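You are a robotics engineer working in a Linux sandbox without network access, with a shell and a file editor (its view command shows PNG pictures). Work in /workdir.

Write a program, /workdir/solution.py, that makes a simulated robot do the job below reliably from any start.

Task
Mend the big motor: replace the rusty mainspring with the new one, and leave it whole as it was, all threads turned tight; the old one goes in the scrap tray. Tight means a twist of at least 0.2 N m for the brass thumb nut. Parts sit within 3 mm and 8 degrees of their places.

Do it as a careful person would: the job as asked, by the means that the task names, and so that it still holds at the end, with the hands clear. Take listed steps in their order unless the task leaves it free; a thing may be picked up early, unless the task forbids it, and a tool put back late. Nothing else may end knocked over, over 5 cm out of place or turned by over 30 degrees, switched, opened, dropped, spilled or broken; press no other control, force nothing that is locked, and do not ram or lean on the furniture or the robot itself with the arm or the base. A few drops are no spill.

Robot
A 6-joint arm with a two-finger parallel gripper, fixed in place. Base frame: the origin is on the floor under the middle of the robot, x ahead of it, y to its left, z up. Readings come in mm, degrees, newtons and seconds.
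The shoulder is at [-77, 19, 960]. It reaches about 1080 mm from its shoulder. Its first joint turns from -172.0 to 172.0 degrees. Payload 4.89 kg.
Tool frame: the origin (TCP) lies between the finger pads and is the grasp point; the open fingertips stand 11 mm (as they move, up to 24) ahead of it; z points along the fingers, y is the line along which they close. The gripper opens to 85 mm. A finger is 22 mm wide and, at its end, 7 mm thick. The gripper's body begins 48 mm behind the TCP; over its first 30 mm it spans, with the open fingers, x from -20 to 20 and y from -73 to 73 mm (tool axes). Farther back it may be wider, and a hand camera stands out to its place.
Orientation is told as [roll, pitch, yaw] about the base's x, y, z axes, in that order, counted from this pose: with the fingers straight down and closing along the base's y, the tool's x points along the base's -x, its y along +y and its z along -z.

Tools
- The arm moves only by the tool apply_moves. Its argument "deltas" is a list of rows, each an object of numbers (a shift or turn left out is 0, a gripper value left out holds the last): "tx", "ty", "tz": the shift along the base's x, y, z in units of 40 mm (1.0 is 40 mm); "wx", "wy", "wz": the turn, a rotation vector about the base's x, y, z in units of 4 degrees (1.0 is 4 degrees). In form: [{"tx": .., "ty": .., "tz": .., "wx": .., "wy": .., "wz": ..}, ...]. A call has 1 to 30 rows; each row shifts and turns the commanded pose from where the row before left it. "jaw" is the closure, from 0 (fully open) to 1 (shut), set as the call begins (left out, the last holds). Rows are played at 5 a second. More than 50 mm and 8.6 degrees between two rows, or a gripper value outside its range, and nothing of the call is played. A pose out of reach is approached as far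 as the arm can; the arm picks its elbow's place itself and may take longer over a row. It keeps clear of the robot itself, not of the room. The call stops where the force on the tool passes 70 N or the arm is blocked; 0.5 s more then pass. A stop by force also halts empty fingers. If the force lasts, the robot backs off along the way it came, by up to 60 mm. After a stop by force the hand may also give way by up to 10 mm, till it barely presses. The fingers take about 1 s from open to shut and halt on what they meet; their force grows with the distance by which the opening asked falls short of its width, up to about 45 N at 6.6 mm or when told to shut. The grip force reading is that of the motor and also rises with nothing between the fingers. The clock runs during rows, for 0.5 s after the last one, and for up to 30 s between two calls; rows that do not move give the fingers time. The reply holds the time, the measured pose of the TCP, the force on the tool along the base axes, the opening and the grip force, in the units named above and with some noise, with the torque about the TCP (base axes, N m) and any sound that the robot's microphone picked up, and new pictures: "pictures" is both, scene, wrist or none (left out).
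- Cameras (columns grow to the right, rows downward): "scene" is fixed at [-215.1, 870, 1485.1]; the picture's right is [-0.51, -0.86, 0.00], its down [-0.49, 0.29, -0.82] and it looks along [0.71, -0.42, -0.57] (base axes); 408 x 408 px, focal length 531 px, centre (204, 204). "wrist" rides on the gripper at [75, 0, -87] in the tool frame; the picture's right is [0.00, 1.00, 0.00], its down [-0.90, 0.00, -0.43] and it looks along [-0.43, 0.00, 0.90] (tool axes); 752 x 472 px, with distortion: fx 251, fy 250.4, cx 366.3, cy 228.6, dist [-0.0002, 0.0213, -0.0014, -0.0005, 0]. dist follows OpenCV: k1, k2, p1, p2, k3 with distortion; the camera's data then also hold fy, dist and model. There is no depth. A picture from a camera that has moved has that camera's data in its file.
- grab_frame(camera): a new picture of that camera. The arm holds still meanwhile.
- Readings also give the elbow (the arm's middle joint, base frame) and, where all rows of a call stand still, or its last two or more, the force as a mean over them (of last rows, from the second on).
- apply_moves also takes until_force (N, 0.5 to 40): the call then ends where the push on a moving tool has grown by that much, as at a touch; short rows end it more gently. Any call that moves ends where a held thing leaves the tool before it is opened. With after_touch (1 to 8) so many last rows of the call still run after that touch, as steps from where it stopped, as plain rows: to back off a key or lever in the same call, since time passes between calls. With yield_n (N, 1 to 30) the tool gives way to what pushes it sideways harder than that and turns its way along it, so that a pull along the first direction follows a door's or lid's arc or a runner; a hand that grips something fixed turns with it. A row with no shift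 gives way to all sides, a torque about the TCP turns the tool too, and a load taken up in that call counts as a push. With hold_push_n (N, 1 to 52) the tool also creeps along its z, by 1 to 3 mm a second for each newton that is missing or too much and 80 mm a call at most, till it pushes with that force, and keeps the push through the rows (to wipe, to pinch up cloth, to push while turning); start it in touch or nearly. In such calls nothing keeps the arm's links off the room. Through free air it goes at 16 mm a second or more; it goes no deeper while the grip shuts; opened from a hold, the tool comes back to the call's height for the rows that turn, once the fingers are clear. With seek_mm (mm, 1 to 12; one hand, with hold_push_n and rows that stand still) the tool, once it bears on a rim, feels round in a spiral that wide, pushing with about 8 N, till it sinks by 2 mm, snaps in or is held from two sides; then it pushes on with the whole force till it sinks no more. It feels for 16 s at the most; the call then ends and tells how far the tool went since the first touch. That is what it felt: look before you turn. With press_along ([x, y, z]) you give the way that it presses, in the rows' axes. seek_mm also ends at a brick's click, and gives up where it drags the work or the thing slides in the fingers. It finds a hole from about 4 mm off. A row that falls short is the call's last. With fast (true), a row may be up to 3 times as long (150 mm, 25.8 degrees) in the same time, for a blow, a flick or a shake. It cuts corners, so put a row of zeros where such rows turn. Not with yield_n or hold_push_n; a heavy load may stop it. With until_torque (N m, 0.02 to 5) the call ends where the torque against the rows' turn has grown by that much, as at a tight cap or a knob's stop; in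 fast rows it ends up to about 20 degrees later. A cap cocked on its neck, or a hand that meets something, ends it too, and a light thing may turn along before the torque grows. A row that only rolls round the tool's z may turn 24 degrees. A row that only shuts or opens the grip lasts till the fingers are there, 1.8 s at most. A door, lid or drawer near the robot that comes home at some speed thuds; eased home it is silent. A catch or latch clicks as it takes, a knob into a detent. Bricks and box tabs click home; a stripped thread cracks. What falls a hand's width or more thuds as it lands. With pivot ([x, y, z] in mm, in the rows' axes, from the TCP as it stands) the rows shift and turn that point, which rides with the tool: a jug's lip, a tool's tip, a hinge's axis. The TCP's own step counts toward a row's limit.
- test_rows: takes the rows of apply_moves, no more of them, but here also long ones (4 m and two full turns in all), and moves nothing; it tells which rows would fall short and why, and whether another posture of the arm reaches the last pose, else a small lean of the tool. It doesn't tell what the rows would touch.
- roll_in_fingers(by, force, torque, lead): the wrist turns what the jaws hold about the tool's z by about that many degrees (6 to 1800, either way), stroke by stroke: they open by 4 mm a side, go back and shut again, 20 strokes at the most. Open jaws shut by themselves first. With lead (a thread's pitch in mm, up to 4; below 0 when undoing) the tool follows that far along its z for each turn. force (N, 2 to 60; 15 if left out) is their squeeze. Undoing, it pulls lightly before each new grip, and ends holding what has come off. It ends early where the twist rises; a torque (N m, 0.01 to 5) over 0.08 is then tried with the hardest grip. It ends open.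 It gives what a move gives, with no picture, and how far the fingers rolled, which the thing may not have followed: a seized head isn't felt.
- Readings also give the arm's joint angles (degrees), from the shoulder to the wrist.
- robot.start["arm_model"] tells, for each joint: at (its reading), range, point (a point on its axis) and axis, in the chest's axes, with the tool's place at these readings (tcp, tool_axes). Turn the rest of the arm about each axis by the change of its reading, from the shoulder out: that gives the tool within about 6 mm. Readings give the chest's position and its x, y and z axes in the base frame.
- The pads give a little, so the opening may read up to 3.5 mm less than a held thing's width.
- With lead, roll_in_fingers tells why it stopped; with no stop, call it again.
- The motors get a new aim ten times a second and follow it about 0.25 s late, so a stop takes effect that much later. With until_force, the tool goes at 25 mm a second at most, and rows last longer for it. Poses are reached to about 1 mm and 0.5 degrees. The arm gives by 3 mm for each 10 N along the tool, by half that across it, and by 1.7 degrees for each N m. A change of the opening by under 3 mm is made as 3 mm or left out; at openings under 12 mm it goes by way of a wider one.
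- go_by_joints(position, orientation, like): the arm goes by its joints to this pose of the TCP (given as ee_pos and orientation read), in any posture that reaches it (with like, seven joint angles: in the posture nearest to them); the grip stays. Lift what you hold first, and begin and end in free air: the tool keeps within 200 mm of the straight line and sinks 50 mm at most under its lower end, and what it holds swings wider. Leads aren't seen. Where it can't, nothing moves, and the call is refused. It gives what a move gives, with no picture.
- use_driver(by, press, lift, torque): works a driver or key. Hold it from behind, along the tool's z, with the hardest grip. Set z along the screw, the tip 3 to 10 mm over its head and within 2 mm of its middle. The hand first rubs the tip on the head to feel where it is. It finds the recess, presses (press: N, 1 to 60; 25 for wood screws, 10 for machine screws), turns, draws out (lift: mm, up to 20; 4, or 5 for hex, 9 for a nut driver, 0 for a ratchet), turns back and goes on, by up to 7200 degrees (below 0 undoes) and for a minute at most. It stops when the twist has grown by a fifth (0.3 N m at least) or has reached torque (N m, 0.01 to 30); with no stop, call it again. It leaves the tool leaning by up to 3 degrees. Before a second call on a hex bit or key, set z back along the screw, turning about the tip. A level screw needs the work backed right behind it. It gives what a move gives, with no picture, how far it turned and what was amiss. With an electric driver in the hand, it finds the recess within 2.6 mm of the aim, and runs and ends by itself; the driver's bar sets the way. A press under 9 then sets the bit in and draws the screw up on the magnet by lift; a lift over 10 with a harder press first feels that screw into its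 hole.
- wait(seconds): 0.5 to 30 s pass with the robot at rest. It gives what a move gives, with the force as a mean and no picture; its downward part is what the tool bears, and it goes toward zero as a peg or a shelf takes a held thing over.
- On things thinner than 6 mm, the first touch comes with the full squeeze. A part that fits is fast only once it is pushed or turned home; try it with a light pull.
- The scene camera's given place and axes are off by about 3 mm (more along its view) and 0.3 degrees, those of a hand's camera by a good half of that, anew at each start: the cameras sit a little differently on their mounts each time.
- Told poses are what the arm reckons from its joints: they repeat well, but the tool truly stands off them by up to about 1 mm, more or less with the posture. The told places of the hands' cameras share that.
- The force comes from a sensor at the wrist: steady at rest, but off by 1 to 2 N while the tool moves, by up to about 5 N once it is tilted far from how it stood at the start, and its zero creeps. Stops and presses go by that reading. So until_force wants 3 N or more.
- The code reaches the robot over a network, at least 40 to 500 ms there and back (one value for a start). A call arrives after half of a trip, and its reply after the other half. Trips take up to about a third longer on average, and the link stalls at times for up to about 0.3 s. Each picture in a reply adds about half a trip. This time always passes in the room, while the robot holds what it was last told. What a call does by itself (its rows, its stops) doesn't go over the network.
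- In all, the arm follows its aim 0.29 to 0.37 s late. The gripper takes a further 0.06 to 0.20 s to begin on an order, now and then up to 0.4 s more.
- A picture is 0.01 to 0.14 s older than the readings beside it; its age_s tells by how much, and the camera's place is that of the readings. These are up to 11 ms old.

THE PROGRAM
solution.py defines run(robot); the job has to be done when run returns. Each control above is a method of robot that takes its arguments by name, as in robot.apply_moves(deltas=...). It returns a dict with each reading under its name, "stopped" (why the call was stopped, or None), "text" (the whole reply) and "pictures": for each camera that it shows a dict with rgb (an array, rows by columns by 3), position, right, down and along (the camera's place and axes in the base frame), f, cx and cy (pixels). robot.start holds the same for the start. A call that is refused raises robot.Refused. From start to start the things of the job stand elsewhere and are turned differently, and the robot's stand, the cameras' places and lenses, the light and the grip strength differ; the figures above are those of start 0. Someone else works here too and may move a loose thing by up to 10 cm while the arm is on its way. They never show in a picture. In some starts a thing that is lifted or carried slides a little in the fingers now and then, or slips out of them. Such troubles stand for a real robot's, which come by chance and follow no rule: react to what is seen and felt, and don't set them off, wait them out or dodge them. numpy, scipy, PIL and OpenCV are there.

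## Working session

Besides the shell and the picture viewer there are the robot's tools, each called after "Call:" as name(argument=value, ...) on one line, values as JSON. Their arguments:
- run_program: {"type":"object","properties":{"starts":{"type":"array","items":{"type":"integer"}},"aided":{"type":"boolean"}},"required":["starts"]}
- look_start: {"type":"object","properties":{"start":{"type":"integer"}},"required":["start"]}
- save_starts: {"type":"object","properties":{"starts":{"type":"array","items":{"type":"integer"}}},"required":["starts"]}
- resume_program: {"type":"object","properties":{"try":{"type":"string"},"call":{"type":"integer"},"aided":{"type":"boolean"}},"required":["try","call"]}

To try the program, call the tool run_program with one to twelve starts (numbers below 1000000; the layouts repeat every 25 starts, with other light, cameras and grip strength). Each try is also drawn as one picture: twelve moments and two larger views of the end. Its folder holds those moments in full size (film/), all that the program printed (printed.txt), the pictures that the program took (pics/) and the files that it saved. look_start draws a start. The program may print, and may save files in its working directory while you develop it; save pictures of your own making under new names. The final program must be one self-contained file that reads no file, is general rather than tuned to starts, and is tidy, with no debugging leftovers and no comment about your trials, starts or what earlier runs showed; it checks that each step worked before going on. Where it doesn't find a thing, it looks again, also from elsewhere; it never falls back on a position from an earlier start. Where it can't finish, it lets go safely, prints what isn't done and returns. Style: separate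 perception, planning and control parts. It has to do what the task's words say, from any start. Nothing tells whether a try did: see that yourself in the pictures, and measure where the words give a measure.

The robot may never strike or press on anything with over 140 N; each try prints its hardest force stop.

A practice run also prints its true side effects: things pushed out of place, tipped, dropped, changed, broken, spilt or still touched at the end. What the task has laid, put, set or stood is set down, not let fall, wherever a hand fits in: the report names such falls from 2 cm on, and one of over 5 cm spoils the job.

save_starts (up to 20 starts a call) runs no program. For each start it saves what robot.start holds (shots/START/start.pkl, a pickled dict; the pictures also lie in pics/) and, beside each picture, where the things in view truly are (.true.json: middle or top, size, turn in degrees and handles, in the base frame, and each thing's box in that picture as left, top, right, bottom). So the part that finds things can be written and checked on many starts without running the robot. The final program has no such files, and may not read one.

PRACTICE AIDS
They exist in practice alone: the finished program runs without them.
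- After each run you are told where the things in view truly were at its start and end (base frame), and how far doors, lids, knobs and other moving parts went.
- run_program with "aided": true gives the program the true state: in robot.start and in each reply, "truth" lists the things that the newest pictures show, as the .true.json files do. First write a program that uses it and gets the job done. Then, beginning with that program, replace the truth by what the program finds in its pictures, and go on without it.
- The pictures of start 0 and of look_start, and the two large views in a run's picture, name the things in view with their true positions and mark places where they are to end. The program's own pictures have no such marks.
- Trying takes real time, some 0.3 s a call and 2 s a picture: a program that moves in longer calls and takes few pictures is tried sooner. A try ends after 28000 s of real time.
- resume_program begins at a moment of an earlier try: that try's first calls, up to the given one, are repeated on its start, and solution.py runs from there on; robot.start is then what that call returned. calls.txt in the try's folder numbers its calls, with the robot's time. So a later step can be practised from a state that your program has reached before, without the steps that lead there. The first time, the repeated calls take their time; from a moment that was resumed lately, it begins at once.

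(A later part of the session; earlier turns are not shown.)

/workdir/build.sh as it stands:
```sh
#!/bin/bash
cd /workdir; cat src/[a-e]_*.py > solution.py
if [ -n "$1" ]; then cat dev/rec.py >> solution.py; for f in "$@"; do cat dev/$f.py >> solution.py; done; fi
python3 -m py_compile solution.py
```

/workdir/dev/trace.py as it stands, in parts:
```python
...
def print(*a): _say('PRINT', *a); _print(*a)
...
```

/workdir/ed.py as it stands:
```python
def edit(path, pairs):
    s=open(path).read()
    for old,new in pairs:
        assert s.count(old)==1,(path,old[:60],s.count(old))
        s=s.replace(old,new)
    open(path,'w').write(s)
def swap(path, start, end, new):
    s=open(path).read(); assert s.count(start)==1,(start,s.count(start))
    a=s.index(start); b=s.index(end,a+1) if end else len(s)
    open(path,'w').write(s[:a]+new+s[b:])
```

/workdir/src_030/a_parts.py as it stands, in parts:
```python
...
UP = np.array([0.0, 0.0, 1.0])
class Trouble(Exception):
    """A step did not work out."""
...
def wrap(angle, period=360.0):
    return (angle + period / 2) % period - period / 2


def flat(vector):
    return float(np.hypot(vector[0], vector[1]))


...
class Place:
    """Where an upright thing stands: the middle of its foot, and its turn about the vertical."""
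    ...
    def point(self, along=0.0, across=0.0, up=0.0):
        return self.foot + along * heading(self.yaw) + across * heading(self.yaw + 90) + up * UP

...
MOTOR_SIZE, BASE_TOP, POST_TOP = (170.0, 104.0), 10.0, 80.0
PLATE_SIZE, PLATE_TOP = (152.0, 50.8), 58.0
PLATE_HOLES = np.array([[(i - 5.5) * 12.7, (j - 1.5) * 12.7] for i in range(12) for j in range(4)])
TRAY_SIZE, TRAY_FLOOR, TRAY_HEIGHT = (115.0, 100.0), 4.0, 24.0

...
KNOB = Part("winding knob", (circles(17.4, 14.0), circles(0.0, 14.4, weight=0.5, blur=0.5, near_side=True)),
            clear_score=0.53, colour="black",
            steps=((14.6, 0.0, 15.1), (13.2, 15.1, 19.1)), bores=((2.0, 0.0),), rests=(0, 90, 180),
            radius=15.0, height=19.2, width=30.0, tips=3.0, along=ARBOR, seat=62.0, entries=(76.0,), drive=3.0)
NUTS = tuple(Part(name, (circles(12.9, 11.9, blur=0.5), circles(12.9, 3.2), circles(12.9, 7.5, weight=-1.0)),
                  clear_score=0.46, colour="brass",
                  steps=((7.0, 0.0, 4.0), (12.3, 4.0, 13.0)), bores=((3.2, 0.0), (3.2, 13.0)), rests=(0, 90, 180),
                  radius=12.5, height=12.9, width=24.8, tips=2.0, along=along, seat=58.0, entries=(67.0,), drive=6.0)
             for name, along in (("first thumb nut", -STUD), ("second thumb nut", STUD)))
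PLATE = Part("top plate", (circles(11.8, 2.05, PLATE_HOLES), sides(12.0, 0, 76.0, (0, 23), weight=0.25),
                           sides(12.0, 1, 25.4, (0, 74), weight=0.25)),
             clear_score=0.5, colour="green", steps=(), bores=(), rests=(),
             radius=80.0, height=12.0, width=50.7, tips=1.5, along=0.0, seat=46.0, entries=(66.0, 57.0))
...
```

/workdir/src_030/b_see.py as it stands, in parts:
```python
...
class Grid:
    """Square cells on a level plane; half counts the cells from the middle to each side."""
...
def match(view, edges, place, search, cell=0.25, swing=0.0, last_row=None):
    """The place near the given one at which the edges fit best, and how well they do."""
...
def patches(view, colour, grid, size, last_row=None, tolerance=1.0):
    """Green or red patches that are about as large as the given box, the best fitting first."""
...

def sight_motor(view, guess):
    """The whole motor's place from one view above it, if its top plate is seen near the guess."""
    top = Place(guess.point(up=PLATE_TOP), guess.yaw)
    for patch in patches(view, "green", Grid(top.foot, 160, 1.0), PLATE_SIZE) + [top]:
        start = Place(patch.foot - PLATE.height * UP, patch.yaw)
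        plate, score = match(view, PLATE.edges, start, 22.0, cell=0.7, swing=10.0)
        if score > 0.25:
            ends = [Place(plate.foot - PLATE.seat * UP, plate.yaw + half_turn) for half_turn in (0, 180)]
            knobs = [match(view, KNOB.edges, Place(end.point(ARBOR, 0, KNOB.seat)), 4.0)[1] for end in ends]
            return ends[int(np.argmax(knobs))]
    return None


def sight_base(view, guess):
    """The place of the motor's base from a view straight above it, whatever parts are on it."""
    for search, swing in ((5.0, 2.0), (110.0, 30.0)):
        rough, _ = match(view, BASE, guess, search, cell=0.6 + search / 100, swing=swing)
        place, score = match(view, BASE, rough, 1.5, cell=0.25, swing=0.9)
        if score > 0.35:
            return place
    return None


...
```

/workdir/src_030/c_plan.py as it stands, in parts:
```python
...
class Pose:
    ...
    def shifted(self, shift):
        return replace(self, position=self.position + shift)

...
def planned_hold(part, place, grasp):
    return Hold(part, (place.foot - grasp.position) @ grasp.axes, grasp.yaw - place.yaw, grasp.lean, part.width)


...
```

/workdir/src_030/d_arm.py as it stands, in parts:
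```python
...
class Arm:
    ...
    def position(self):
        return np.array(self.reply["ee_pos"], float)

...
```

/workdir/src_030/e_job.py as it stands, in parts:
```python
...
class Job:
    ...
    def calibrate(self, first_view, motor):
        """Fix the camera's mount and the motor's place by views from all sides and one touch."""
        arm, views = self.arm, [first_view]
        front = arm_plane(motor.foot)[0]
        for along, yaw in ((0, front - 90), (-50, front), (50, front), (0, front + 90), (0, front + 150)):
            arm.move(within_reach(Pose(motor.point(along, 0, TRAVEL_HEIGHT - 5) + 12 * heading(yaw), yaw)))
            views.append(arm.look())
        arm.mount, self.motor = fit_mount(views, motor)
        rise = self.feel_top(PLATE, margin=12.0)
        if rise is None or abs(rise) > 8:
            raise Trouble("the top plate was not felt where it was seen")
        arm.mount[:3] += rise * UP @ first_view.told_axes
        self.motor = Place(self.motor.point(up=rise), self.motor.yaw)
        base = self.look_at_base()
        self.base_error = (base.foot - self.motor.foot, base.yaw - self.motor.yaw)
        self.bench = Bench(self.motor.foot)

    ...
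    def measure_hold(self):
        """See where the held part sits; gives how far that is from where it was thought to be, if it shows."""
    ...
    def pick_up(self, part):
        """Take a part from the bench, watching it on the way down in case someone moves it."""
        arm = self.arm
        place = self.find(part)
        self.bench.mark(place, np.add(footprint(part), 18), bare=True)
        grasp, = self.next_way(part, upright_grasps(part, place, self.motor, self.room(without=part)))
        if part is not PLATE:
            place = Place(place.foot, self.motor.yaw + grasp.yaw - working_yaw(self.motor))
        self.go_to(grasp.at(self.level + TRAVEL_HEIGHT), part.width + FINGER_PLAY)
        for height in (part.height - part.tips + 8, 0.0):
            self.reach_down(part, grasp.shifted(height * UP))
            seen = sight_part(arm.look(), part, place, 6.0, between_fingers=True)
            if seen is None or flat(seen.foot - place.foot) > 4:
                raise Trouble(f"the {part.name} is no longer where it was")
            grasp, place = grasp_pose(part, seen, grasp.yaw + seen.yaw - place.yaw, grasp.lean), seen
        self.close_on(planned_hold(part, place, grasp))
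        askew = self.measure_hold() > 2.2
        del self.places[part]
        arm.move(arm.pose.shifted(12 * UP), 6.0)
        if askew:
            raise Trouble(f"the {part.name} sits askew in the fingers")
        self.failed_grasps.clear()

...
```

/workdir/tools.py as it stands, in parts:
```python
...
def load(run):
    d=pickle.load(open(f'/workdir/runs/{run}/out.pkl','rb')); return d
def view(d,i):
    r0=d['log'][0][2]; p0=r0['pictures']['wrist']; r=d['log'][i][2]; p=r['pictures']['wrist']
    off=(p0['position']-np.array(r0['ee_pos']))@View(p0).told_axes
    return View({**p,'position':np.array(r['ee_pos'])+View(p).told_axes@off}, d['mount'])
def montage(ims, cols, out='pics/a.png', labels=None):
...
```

```bash
cd /workdir; cat > /tmp/x.py <<'EOF'
from tools import *
d=load('030_start54')
for i in range(318,333):
    n,kw,r=d['log'][i]
    print(i,n,{k:(v if k!='deltas' else len(v)) for k,v in kw.items()},r['ee_pos'],r['orientation'],r['force'],r['gripper_width'],r['stopped'], [t['centre'] for t in r.get('truth',[]) if t['name']=='green top plate'])
print(d['log'][326][2]['text'])
ims=[cv2.resize(view(d,i).rgb,None,fx=0.8,fy=0.8) for i in (325,327)]
for s in (53,56):
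    d=load(f'030_start{s}'); ims.append(cv2.resize(view(d,4).rgb,None,fx=0.8,fy=0.8))
montage(ims,2)
EOF
python3 - < /tmp/x.py
```

```text
318 apply_moves {'deltas': 2} [426.6, 819.1, 801.3] [-0.1, 0.1, 132.8] [0.2, 0.5, 0.8] 69.3 None [[426.0, 819.0, 766.0]]
319 apply_moves {'deltas': 1, 'pictures': 'wrist'} [426.7, 819.1, 801.3] [-0.1, 0.1, 132.8] [0.3, 0.2, 0.7] 69.3 None [[426.0, 819.0, 766.0]]
320 apply_moves {'deltas': 4, 'until_force': 8.0} [426.9, 819.5, 784.8] [-0.3, 0.1, 132.8] [0.1, -0.6, 3.3] 69.3 None [[426.0, 819.0, 766.0]]
321 apply_moves {'deltas': 2} [426.8, 819.5, 784.5] [-0.6, 0.1, 132.8] [0.1, -0.2, 5.3] 69.6 None [[426.0, 819.0, 766.0]]
322 apply_moves {'deltas': 2} [426.7, 819.6, 784.8] [-0.2, 0.3, 132.7] [1.4, -1.3, 6.2] 69.6 None [[426.0, 819.0, 766.0]]
323 apply_moves {'deltas': 2} [426.4, 819.3, 784.5] [-0.4, -0.1, 132.6] [2.3, -0.7, 8.6] 69.6 None [[426.0, 819.0, 766.0]]
324 apply_moves {'deltas': 2} [426.9, 819.6, 784.5] [-0.2, 0.2, 132.8] [2.4, -0.2, 8.7] 70.0 None [[426.0, 819.0, 766.0]]
325 apply_moves {'deltas': 1, 'pictures': 'wrist'} [426.7, 819.4, 784.6] [-0.3, 0.1, 132.9] [2.1, -0.5, 8.9] 69.6 None [[426.0, 819.0, 766.0]]
326 apply_moves {'deltas': 3, 'jaw': 1.0} [426.3, 820.3, 789.3] [-0.7, 0.0, 132.8] [-0.2, -2.4, 17.0] 50.8 None [[427.0, 820.0, 766.0]]
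327 apply_moves {'deltas': 1, 'pictures': 'wrist'} [426.3, 820.4, 789.2] [-0.7, 0.0, 132.8] [-0.5, -0.7, 16.0] 50.8 None [[427.0, 820.0, 766.0]]
328 apply_moves {'deltas': 6} [425.1, 818.6, 790.4] [1.4, -0.1, 132.8] [0.1, 0.6, -1.3] 50.8 None [[425.0, 817.0, 767.0]]
329 apply_moves {'deltas': 5} [426.5, 820.7, 801.9] [0.2, 0.2, 132.8] [-0.1, 0.2, -1.4] 50.8 None [[427.0, 820.0, 779.0]]
330 apply_moves {'deltas': 6} [426.5, 820.7, 871.1] [-0.3, 0.1, 132.8] [-0.1, -0.1, -1.3] 50.8 None [[427.0, 820.0, 848.0]]
331 apply_moves {'deltas': 16} [576.6, 549.2, 871.1] [0.0, 0.0, 135.3] [-0.4, 0.2, -1.3] 50.8 None [[577.0, 548.0, 848.0]]
332 apply_moves {'deltas': 1, 'pictures': 'wrist'} [576.7, 549.1, 871.5] [0.1, -0.2, 135.3] [0.1, 0.3, -1.3] 50.8 None [[577.0, 548.0, 849.0]]
t: 1161.5
ee_pos: [426.3, 820.3, 789.3]
orientation: [-0.7, 0.0, 132.8]
force: [-0.2, -2.4, 17.0]
mean force: [0.35, -1.07, 15.36]
moment: [0.34, -0.26, -0.01]
gripper_width: 50.8
grasp_force: 44.1
joint angles: [57.4, 70.6, 0.0, 30.0, 101.2, 90.1, -75.4]
elbow: [270.2, 341.1, 1101.0]
joints allow a turn about the tool's z of: [250.0, -100.0]
chest position: [-0.2, -0.5, 959.7]
chest axes: [[1.0, 0.0, 0.0003], [0.0, 1.0, 0.0005], [-0.0003, -0.0005, 1.0]]
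```

View /workdir/pics/a.png

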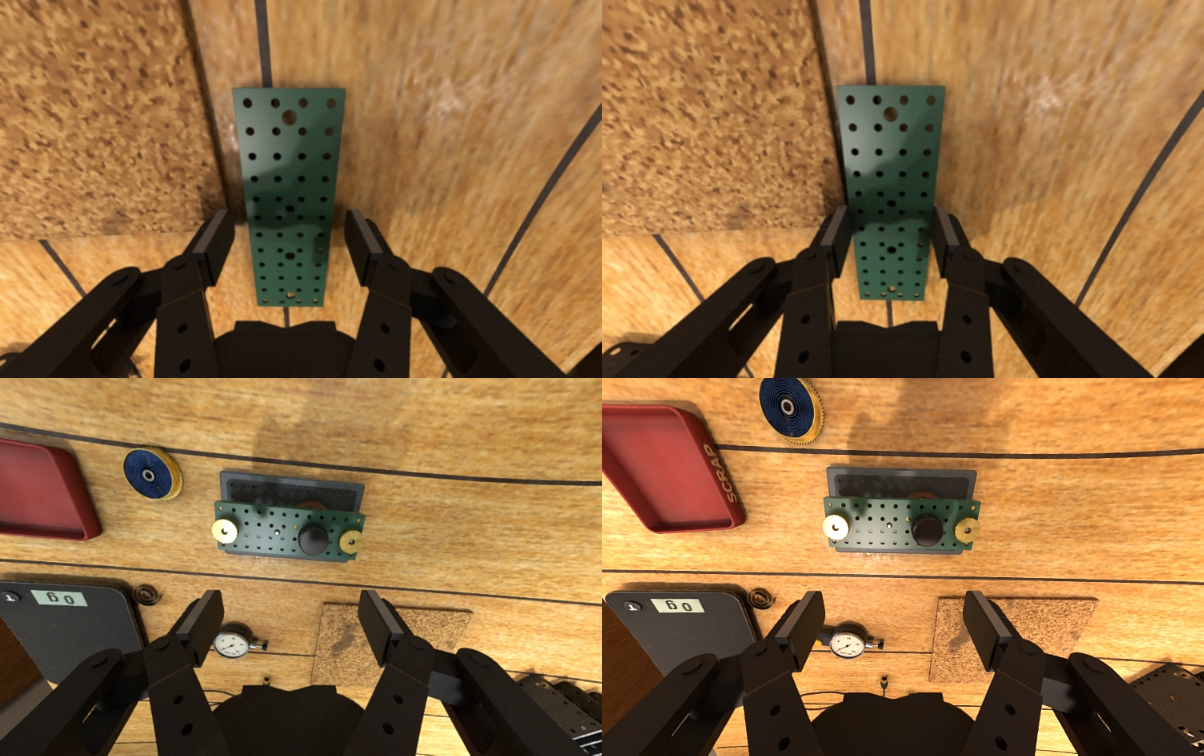

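```bash
cd /workdir; cat > /tmp/x.py <<'EOF'
from ed import edit, swap
swap('src/b_see.py','def sight_motor(view, guess):','def sight_base(', '''def sight_motor(view, guess):
    """The whole motor's place from one view above it, if its top plate is seen near the guess.

    The plate's holes repeat, so it takes the knob and the nuts to settle where along them it lies.
    """
    def fittings(motor):
        places = [Place(motor.point(part.along, 0, part.seat)) for part in (KNOB, *NUTS)]
        return sum(match(view, part.edges, place, 4.0)[1] for part, place in zip((KNOB, *NUTS), places))

    top = Place(guess.point(up=PLATE_TOP), guess.yaw)
    for patch in patches(view, "green", Grid(top.foot, 160, 1.0), PLATE_SIZE) + [top]:
        start = Place(patch.foot - PLATE.height * UP, patch.yaw)
        plate, score = match(view, PLATE.edges, start, 22.0, cell=0.7, swing=10.0)
        if score > 0.25:
            return max((Place(plate.point(holes * HOLE_PITCH, 0, -PLATE.seat), plate.yaw + half_turn)
                        for holes in range(-3, 4) for half_turn in (0, 180)), key=fittings)
    return None


''')
edit('src/a_parts.py', [
('''PLATE_SIZE, PLATE_TOP = (152.0, 50.8), 58.0
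PLATE_HOLES = np.array([[(i - 5.5) * 12.7, (j - 1.5) * 12.7] for i in range(12) for j in range(4)])
''','''PLATE_SIZE, PLATE_TOP, HOLE_PITCH = (152.0, 50.8), 58.0, 12.7
PLATE_HOLES = HOLE_PITCH * np.array([[i - 5.5, j - 1.5] for i in range(12) for j in range(4)])
'''),
])
edit('src/e_job.py', [
('''        self.base_error = (base.foot - self.motor.foot, base.yaw - self.motor.yaw)
''','''        if flat(base.foot - self.motor.foot) > 4:
            raise Trouble("the motor's base is not under its top plate")
        self.base_error = (base.foot - self.motor.foot, base.yaw - self.motor.yaw)
'''),
('''        askew = self.measure_hold() > 2.2
''','''        pushed_up = arm.position[2] - grasp.position[2]
        arm.hold = planned_hold(part, place, grasp.shifted(pushed_up * UP))
        askew = self.measure_hold() > 2.2 or pushed_up > 2.5
'''),
])
EOF
python3 - < /tmp/x.py; cat > /tmp/y.py <<'EOF'
from tools import *
import re,os,time
res=[]; ups=[]
for f in sorted(glob.glob('runs/0[123][0-9]_start*/trace.txt')):
    run=f[5:-10]
    if int(run[:3]) not in (17,18,22,23,30) or not os.path.exists(f'runs/{run}/out.pkl'): continue
    d=load(run)
    true=[t for t in d['log'][0][2]['truth'] if t['name']=='green top plate'][0]['centre']
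    for l in open(f):
        m=re.search(r'^ *(\d+).*sight_motor \( \(([\d.]+) ([\d.]+) ([\d.]+) y([-\d.]+)',l)
        if m:
            d2=dict(d,mount=np.zeros(6)); v=view(d2,int(m[1]))
            g=Place(np.array([float(m[2]),float(m[3]),760.]),float(m[5]))
            t=time.time(); r=sight_motor(v,g)
            fit=lambda mo:[round(match(v,p.edges,Place(mo.point(p.along,0,p.seat)),4.0)[1],2) for p in (KNOB,*NUTS)]
            alt=max(sum(fit(Place(r.point(h*12.7),r.yaw+ht))) for h in (-2,-1,0,1,2) for ht in (0,180) if h or ht)
            res.append((run,round(flat(r.foot-true),1),round(wrap(r.yaw+45),1),fit(r),round(sum(fit(r))-alt,2),round(time.time()-t,1)))
            break
print(len(res)); print(sorted(res,key=lambda r:-r[1])[:4]); print(sorted(res,key=lambda r:-abs(r[2]))[:3]); print(sorted(res,key=lambda r:r[4])[:5])
EOF
python3 - < /tmp/y.py
```

```text
52
[('023_start48', 3.6, np.float64(-0.0), [0.63, 0.78, 0.76], 0.45, 2.0), ('023_start46', 3.5, np.float64(0.0), [0.64, 0.76, 0.82], 0.64, 2.2), ('023_start40', 3.3, np.float64(0.1), [0.65, 0.76, 0.79], 0.46, 3.3), ('023_start47', 3.3, np.float64(-0.1), [0.62, 0.76, 0.76], 0.45, 2.1)]
[('030_start58', 1.5, np.float64(0.5), [0.66, 0.77, 0.79], 0.54, 2.0), ('018_start36', 2.1, np.float64(0.4), [0.68, 0.73, 0.79], 0.68, 2.1), ('030_start53', 0.8, np.float64(-0.4), [0.68, 0.76, 0.78], 0.5, 1.9)]
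[('018_start21', 0.8, np.float64(0.3), [0.54, 0.72, 0.75], 0.36, 1.8), ('018_start34', 1.0, np.float64(0.1), [0.6, 0.73, 0.79], 0.41, 2.1), ('023_start43', 0.9, np.float64(0.0), [0.63, 0.77, 0.78], 0.41, 2.0), ('018_start19', 1.1, np.float64(0.3), [0.58, 0.72, 0.75], 0.42, 2.1), ('022_start19', 1.1, np.float64(0.3), [0.57, 0.73, 0.75], 0.42, 1.8)]
```

```bash
cd /workdir; for f in runs/0{17,18,22,23,30}_start*/trace.txt; do grep -m2 "feel_top ( top plate" $f | awk 'NR==1{a=$NF} END{print a}'; done | sort -n | tr '\n' ' '; echo; grep -h "left the tool" -B3 -A4 runs/030_start53/trace.txt | cut -c1-170;  grep -h "left the tool" -B3 -A4 runs/030_start60/trace.txt | cut -c1-170; cat > /tmp/y.py <<'EOF'
from tools import *
import re,os
out=[]
for f in sorted(glob.glob('runs/030_start*/trace.txt')):
    run=f[5:-10]; d=load(run); L=d['log']
    ups=[round(L[i][2]['ee_pos'][2]-L[i-1][2]['ee_pos'][2],1) for i in range(1,len(L)) if L[i][1].get('jaw')==1.0]
    print(run,ups)
EOF
python3 - < /tmp/y.py
```

```text
-2.08 -1.04 -0.17 0.02 0.47 0.55 0.63 0.64 0.71 0.71 0.75 0.85 0.92 1.00 1.06 1.07 1.10 1.16 1.23 1.25 1.27 1.30 1.37 1.72 1.91 2.11 2.17 2.21 2.22 2.34 2.50 2.96 3.11 3.16 3.52 3.66 3.68 3.87 4.17 4.25 4.45 4.56 4.58 4.92 4.98 5.28 5.33 5.96 5.97 6.10 15.35 18.10 
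 235   918s     feel ([-0.0, -0.0, -69.4] 5.00 2.00) True [594.7, 669.9, 835.3] foot (594.9 669.6 810.6 y-45.50) w 50.5
 239   926s     feel ([-0.0, -0.0, -43.4] 5.00 2.00) True [594.7, 670.1, 801.8] foot (595.0 669.8 777.1 y-45.00) w 50.5
 246   942s     feel ([-0.0, -0.0, -10.0] 4.00 1.00) True [594.8, 670.2, 818.0]  w 5.9
 247   943s     ! stopped in row 3: the held thing left the tool; the commanded pose is now the measured one
 248   944s   feel_top ( new mainspring) -> 0.10
 248   944s > put_on ( train wheel)
 250   947s   motor (609.7 653.6 760.5 y-44.64)
 250   947s > find ( train wheel)
 247   892s   measure_hold () -> 0.30
 252   902s     feel ([-0.0, -0.0, -55.9] 5.00 2.00) True [620.6, 574.3, 825.8] foot (620.2 574.3 777.8 y-45.00) w 13.9
 259   915s     feel ([-0.0, -0.0, -10.0] 4.00 1.00) True [620.2, 574.7, 837.7]  w 4.8
 260   916s     ! stopped in row 3: the held thing left the tool; the commanded pose is now the measured one
 261   917s   feel_top ( train wheel) -> 0.30
 261   917s > put_on ( ratchet wheel)
 263   919s   motor (611.6 583.3 760.5 y-44.94)
 263   919s > find ( ratchet wheel)
030_start52 [0.1, 0.1, 0.0, 0.1, 0.5, 0.0, 0.1, 0.0, 0.1, 0.0, -0.2, 0.1, 0.0, -1.2, 0.1]
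030_start53 [0.2, -0.1, 0.3, -0.1, 0.3, 0.0, 0.0, 0.1, 0.1, 0.2, 0.1, 0.1, 0.1, 0.0, 0.0]
030_start54 [0.1, 0.0, 0.0, 0.1, 0.2, 0.0, 0.0, 0.0, 4.7, 0.2, 0.2, 0.1, 0.0, 0.0, 0.0, 0.0, 0.1]
030_start55 [0.1, 0.0, 0.3, 0.0, 0.2, 0.2, 0.1, 0.1, 0.0, 0.1, 0.1, 0.1, 0.2, 0.1]
030_start56 [0.1, 0.1, 0.1, 0.1, 0.0, 0.0, 0.0, 0.0, 0.0, 0.0, 0.0, 0.1, 0.1, 0.1]
030_start57 [0.0, 0.0, 0.0, 0.0, 0.1, 0.1, 0.1, 0.0, 0.1, -0.2, 0.1, 0.0, 0.1, 0.1]
030_start58 [0.0, 0.3, 0.1, 0.2, 0.3, 0.1, 0.1, -0.2, 0.0, 0.2, 0.1, 0.1, 0.0, 0.1, 0.1]
030_start59 [0.2, 0.2, -0.1, 0.0, 0.2, 0.1, -1.1, 0.1, 0.1, 0.0, 0.3, 0.0, 0.1, 0.0]
030_start60 [0.0, 0.0, 0.2, 0.0, 0.3, -0.1, 0.0, 0.0, 0.1, 0.1, 1.3, 0.1, 0.1, 0.1]
030_start61 [-0.2, -0.2, -0.5, 0.1, 0.1, 0.4, 0.0, 0.1, 0.2, 0.0, -0.8, 0.0, 0.0, 0.1]
030_start62 [0.3, 0.3, -0.5, 0.1, 0.2, 0.2, 0.0, -0.1, 0.0, 0.0, 0.0, 0.0, 0.0, 0.1]
030_start63 [0.1, 0.0, 0.0, 0.1, 0.1, 0.2, 0.1, 0.0, 0.0, 0.0, 0.1, 0.0, 0.0, -0.5]
```

```bash
cd /workdir; cat > /tmp/y.py <<'EOF'
from tools import *
for run,a,b in (('030_start53',240,249),('030_start60',253,262)):
    L=load(run)['log']
    for i in range(a,b):
        n,kw,r=L[i]; print(i,{k:(round(v,3) if k!='deltas' and not isinstance(v,str) else len(v)) for k,v in kw.items()},r['ee_pos'],r['force'],r['gripper_width'],r['grasp_force'])
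ws=[]
for f in sorted(glob.glob('runs/030_start*/trace.txt')):
    L=load(f[5:-10])['log']
    ws+= [L[i][2]['gripper_width'] for i in range(1,len(L)) if abs(L[i][1].get('jaw',0)-(1-9/85))<1e-6 and len(L[i][1]['deltas'])==3 and 'jaw' not in L[i+1][1]]
print(np.percentile(ws,[0,2,10,50,90,98,100]),len(ws))
EOF
python3 - < /tmp/y.py
```

```text
240 {'deltas': 3, 'jaw': 0.194} [594.7, 670.1, 801.8] [0.1, 0.8, 0.3] 68.8 0.0
241 {'deltas': 7} [594.7, 670.3, 826.5] [-0.1, 1.4, -0.3] 68.8 0.0
242 {'deltas': 5} [594.6, 670.2, 882.5] [-0.3, 0.9, -0.6] 68.8 0.1
243 {'deltas': 2, 'jaw': 0.894} [594.8, 670.1, 882.5] [-0.3, 0.7, -0.6] 12.1 1.4
244 {'deltas': 3, 'jaw': 0.894} [594.7, 670.2, 882.5] [-0.2, 0.6, -0.8] 9.9 0.1
245 {'deltas': 15, 'until_force': 4.0} [594.7, 670.0, 822.4] [-0.4, 0.2, -0.4] 9.9 0.0
246 {'deltas': 11, 'until_force': 4.0} [594.8, 670.2, 818.0] [-0.9, 0.3, 0.0] 5.9 7.6
247 {'deltas': 5} [594.6, 670.5, 867.5] [-0.6, 0.0, -1.0] 8.1 0.0
248 {'deltas': 2} [594.7, 670.2, 882.1] [-0.4, 0.7, -0.8] 8.1 0.0
253 {'deltas': 3, 'jaw': 0.625} [620.7, 575.3, 825.9] [0.4, -0.2, 0.1] 31.9 0.0
254 {'deltas': 7} [620.8, 574.8, 851.2] [-0.3, -0.4, -0.4] 31.9 0.1
255 {'deltas': 2} [620.6, 574.6, 882.2] [0.3, -0.2, -0.3] 31.9 0.1
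256 {'deltas': 2, 'jaw': 0.894} [620.6, 574.7, 882.1] [0.2, -0.1, -0.5] 10.0 0.0
257 {'deltas': 3, 'jaw': 0.894} [620.6, 574.6, 882.1] [0.2, -0.2, -0.5] 10.0 0.0
258 {'deltas': 10, 'until_force': 4.0} [620.5, 574.8, 842.1] [0.1, -0.6, 0.0] 10.0 0.1
259 {'deltas': 11, 'until_force': 4.0} [620.2, 574.7, 837.7] [-1.0, -1.6, 1.1] 4.8 6.0
260 {'deltas': 5} [620.6, 575.1, 868.1] [0.1, -0.2, -0.3] 10.0 0.1
261 {'deltas': 2} [620.1, 574.7, 882.6] [0.3, -0.6, 0.0] 10.0 0.1
[ 7.9  7.9  8.1  8.8  9.9 10.1 10.1] 182
```

```bash
cd /workdir; grep "  motor (" runs/030_start53/trace.txt | awk '{print $1,$4,$5,$7}' | tr '\n' ';'; echo; cat > /tmp/y.py <<'EOF'
from tools import *
import re
for f in sorted(glob.glob('runs/030_start*/trace.txt')):
    L=load(f[5:-10])['log']
    w=[(L[i][2]['gripper_width'],L[i][2]['grasp_force']) for i in range(1,len(L)) if L[i][1].get('until_force')==4.0 and L[i][2]['stopped'] and L[i-1][2]['gripper_width']<12]
    print(f[5:-10],' '.join('%.1f/%.0f'%x for x in w))
EOF
python3 - < /tmp/y.py; sed -n '/> put_on ( new/,/> put_on ( train/p' runs/030_start53/trace.txt | cut -c1-150
```

```text
52 (611.5 653.4 y-45.19);72 (611.6 653.3 y-45.17);97 (611.5 653.3 y-45.16);121 (611.4 653.2 y-45.29);143 (611.5 653.1 y-45.26);164 (611.6 653.1 y-45.29);191 (611.3 653.0 y-45.30);217 (611.6 653.1 y-45.28);250 (609.7 653.6 y-44.64);277 (609.8 653.8 y-44.69);307 (609.9 654.1 y-44.66);338 (609.6 654.0 y-44.63);387 (609.4 653.7 y-44.79);436 (609.5 653.8 y-45.00);444 (609.3 654.0 y-44.95);
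030_start52 8.8/0 9.2/0 8.4/0 8.8/0 8.4/0 9.2/0 8.8/0 9.6/0 9.6/0 10.0/0 9.6/0 10.0/0 8.8/0 7.9/0 9.6/0
030_start53 9.6/0 8.7/0 9.6/0 8.7/0 9.3/0 9.6/0 8.7/0 8.1/0 8.7/0 5.9/8 9.9/0 9.6/0 9.6/0 8.7/0 8.4/0 8.1/0
030_start54 8.9/0 9.2/0 7.9/0 9.6/0 7.9/0 8.9/0 9.2/0 9.9/0 9.6/0 9.9/0 9.6/0 7.9/0 8.2/0 8.2/0 9.6/0
030_start55 8.7/0 8.7/0 9.1/0 8.4/0 8.0/0 8.7/0 9.7/0 8.4/0 10.1/0 10.1/0 9.7/0 8.7/0 8.7/0 8.7/0 9.7/0
030_start56 8.0/0 9.2/0 8.8/0 9.6/0 8.4/0 8.0/0 9.2/0 8.0/0 9.2/0 8.4/0 10.0/0 9.6/0 8.4/0 8.4/0 8.4/0 9.6/0
030_start57 9.7/0 8.4/0 8.4/0 9.2/0 9.7/0 9.9/0 9.7/0 8.8/0 8.4/0 9.9/0 9.7/0 9.2/0 8.4/0 8.4/0 9.7/0
030_start58 9.7/0 9.7/0 8.8/0 8.8/0 8.8/0 9.9/0 8.8/0 9.7/0 7.9/0 9.9/0 9.7/0 8.8/0 8.4/0 8.8/0 9.7/0
030_start59 10.1/0 8.4/0 8.8/0 8.0/0 8.4/0 10.1/0 9.7/0 9.7/1 8.0/0 10.1/0 9.7/0 8.8/0 9.2/0 8.8/0 9.7/0
030_start60 8.8/0 7.9/0 8.8/0 8.4/0 8.8/0 8.8/0 8.8/0 8.8/0 8.8/0 4.8/6 9.6/0 9.2/0 8.8/0 8.8/0 9.6/0
030_start61 8.8/0 8.8/0 9.1/0 10.1/0 8.8/0 9.1/0 8.4/0 8.0/0 9.4/0 9.4/0 9.4/0 8.0/0 8.0/0 8.4/0 9.4/0
030_start62 9.7/0 10.4/0 8.4/0 9.2/0 8.0/0 8.8/0 9.7/0 8.8/0 9.2/0 9.9/0 9.7/0 9.9/0 8.4/0 8.0/0 9.7/0
030_start63 10.0/0 9.2/0 8.5/0 8.5/0 8.5/0 8.5/0 9.6/0 8.8/0 8.1/0 9.6/0 9.6/0 9.2/0 8.1/0 8.1/0 9.6/0
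 215   876s > put_on ( new mainspring)
 217   881s   motor (611.6 653.1 760.5 y-45.28)
 217   881s > find ( new mainspring)
 219   888s    sight new mainspring score 0.94 moved [0.1, -0.0, 0.0] yaw 0.00 TRUE d=[0.4, 0.7, -0.6] tilt 0 yaw -120.0
 219   888s    way [696.6 512.3 785.2 y134.7 l0]
 222   894s    sight new mainspring score 0.92 moved [0.2, -0.2, 0.0] yaw 0.00 TRUE d=[0.2, 0.8, -0.6] tilt 0 yaw -120.0
 224   897s    sight new mainspring score 0.87 moved [0.0, -0.2, 0.0] yaw 0.00 TRUE d=[0.2, 1.1, -0.6] tilt 0 yaw -120.0
 226   901s    sight new mainspring score 0.83 moved [0.2, -0.2, 0.0] yaw 0.00 TRUE d=[-0.1, 1.2, -1.0] tilt 0 yaw -120.0
 226   901s   measure_hold () -> 0.31
 230   909s    sight new mainspring score 0.78 moved [0.1, -0.1, 0.0] yaw 0.00 TRUE d=[-0.1, 1.2, -0.8] tilt 0 yaw -120.0
 230   909s   measure_hold () -> 0.15
 235   918s     feel ([-0.0, -0.0, -69.4] 5.00 2.00) True [594.7, 669.9, 835.3] foot (594.9 669.6 810.6 y-45.50) w 50.5
 239   926s     feel ([-0.0, -0.0, -43.4] 5.00 2.00) True [594.7, 670.1, 801.8] foot (595.0 669.8 777.1 y-45.00) w 50.5
 246   942s     feel ([-0.0, -0.0, -10.0] 4.00 1.00) True [594.8, 670.2, 818.0]  w 5.9
 247   943s     ! stopped in row 3: the held thing left the tool; the commanded pose is now the measured one
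 248   944s   feel_top ( new mainspring) -> 0.10
 248   944s > put_on ( train wheel)
```

```bash
cd /workdir; sed -i 's/if rise is None or abs(rise) > 8:/if rise is None or abs(rise) > 10:/' src/e_job.py; grep -n "abs(rise) > 10" src/e_job.py; ./build.sh trace; awk 'length>120' src/*.py
```

```text
89:        if rise is None or abs(rise) > 10:
```

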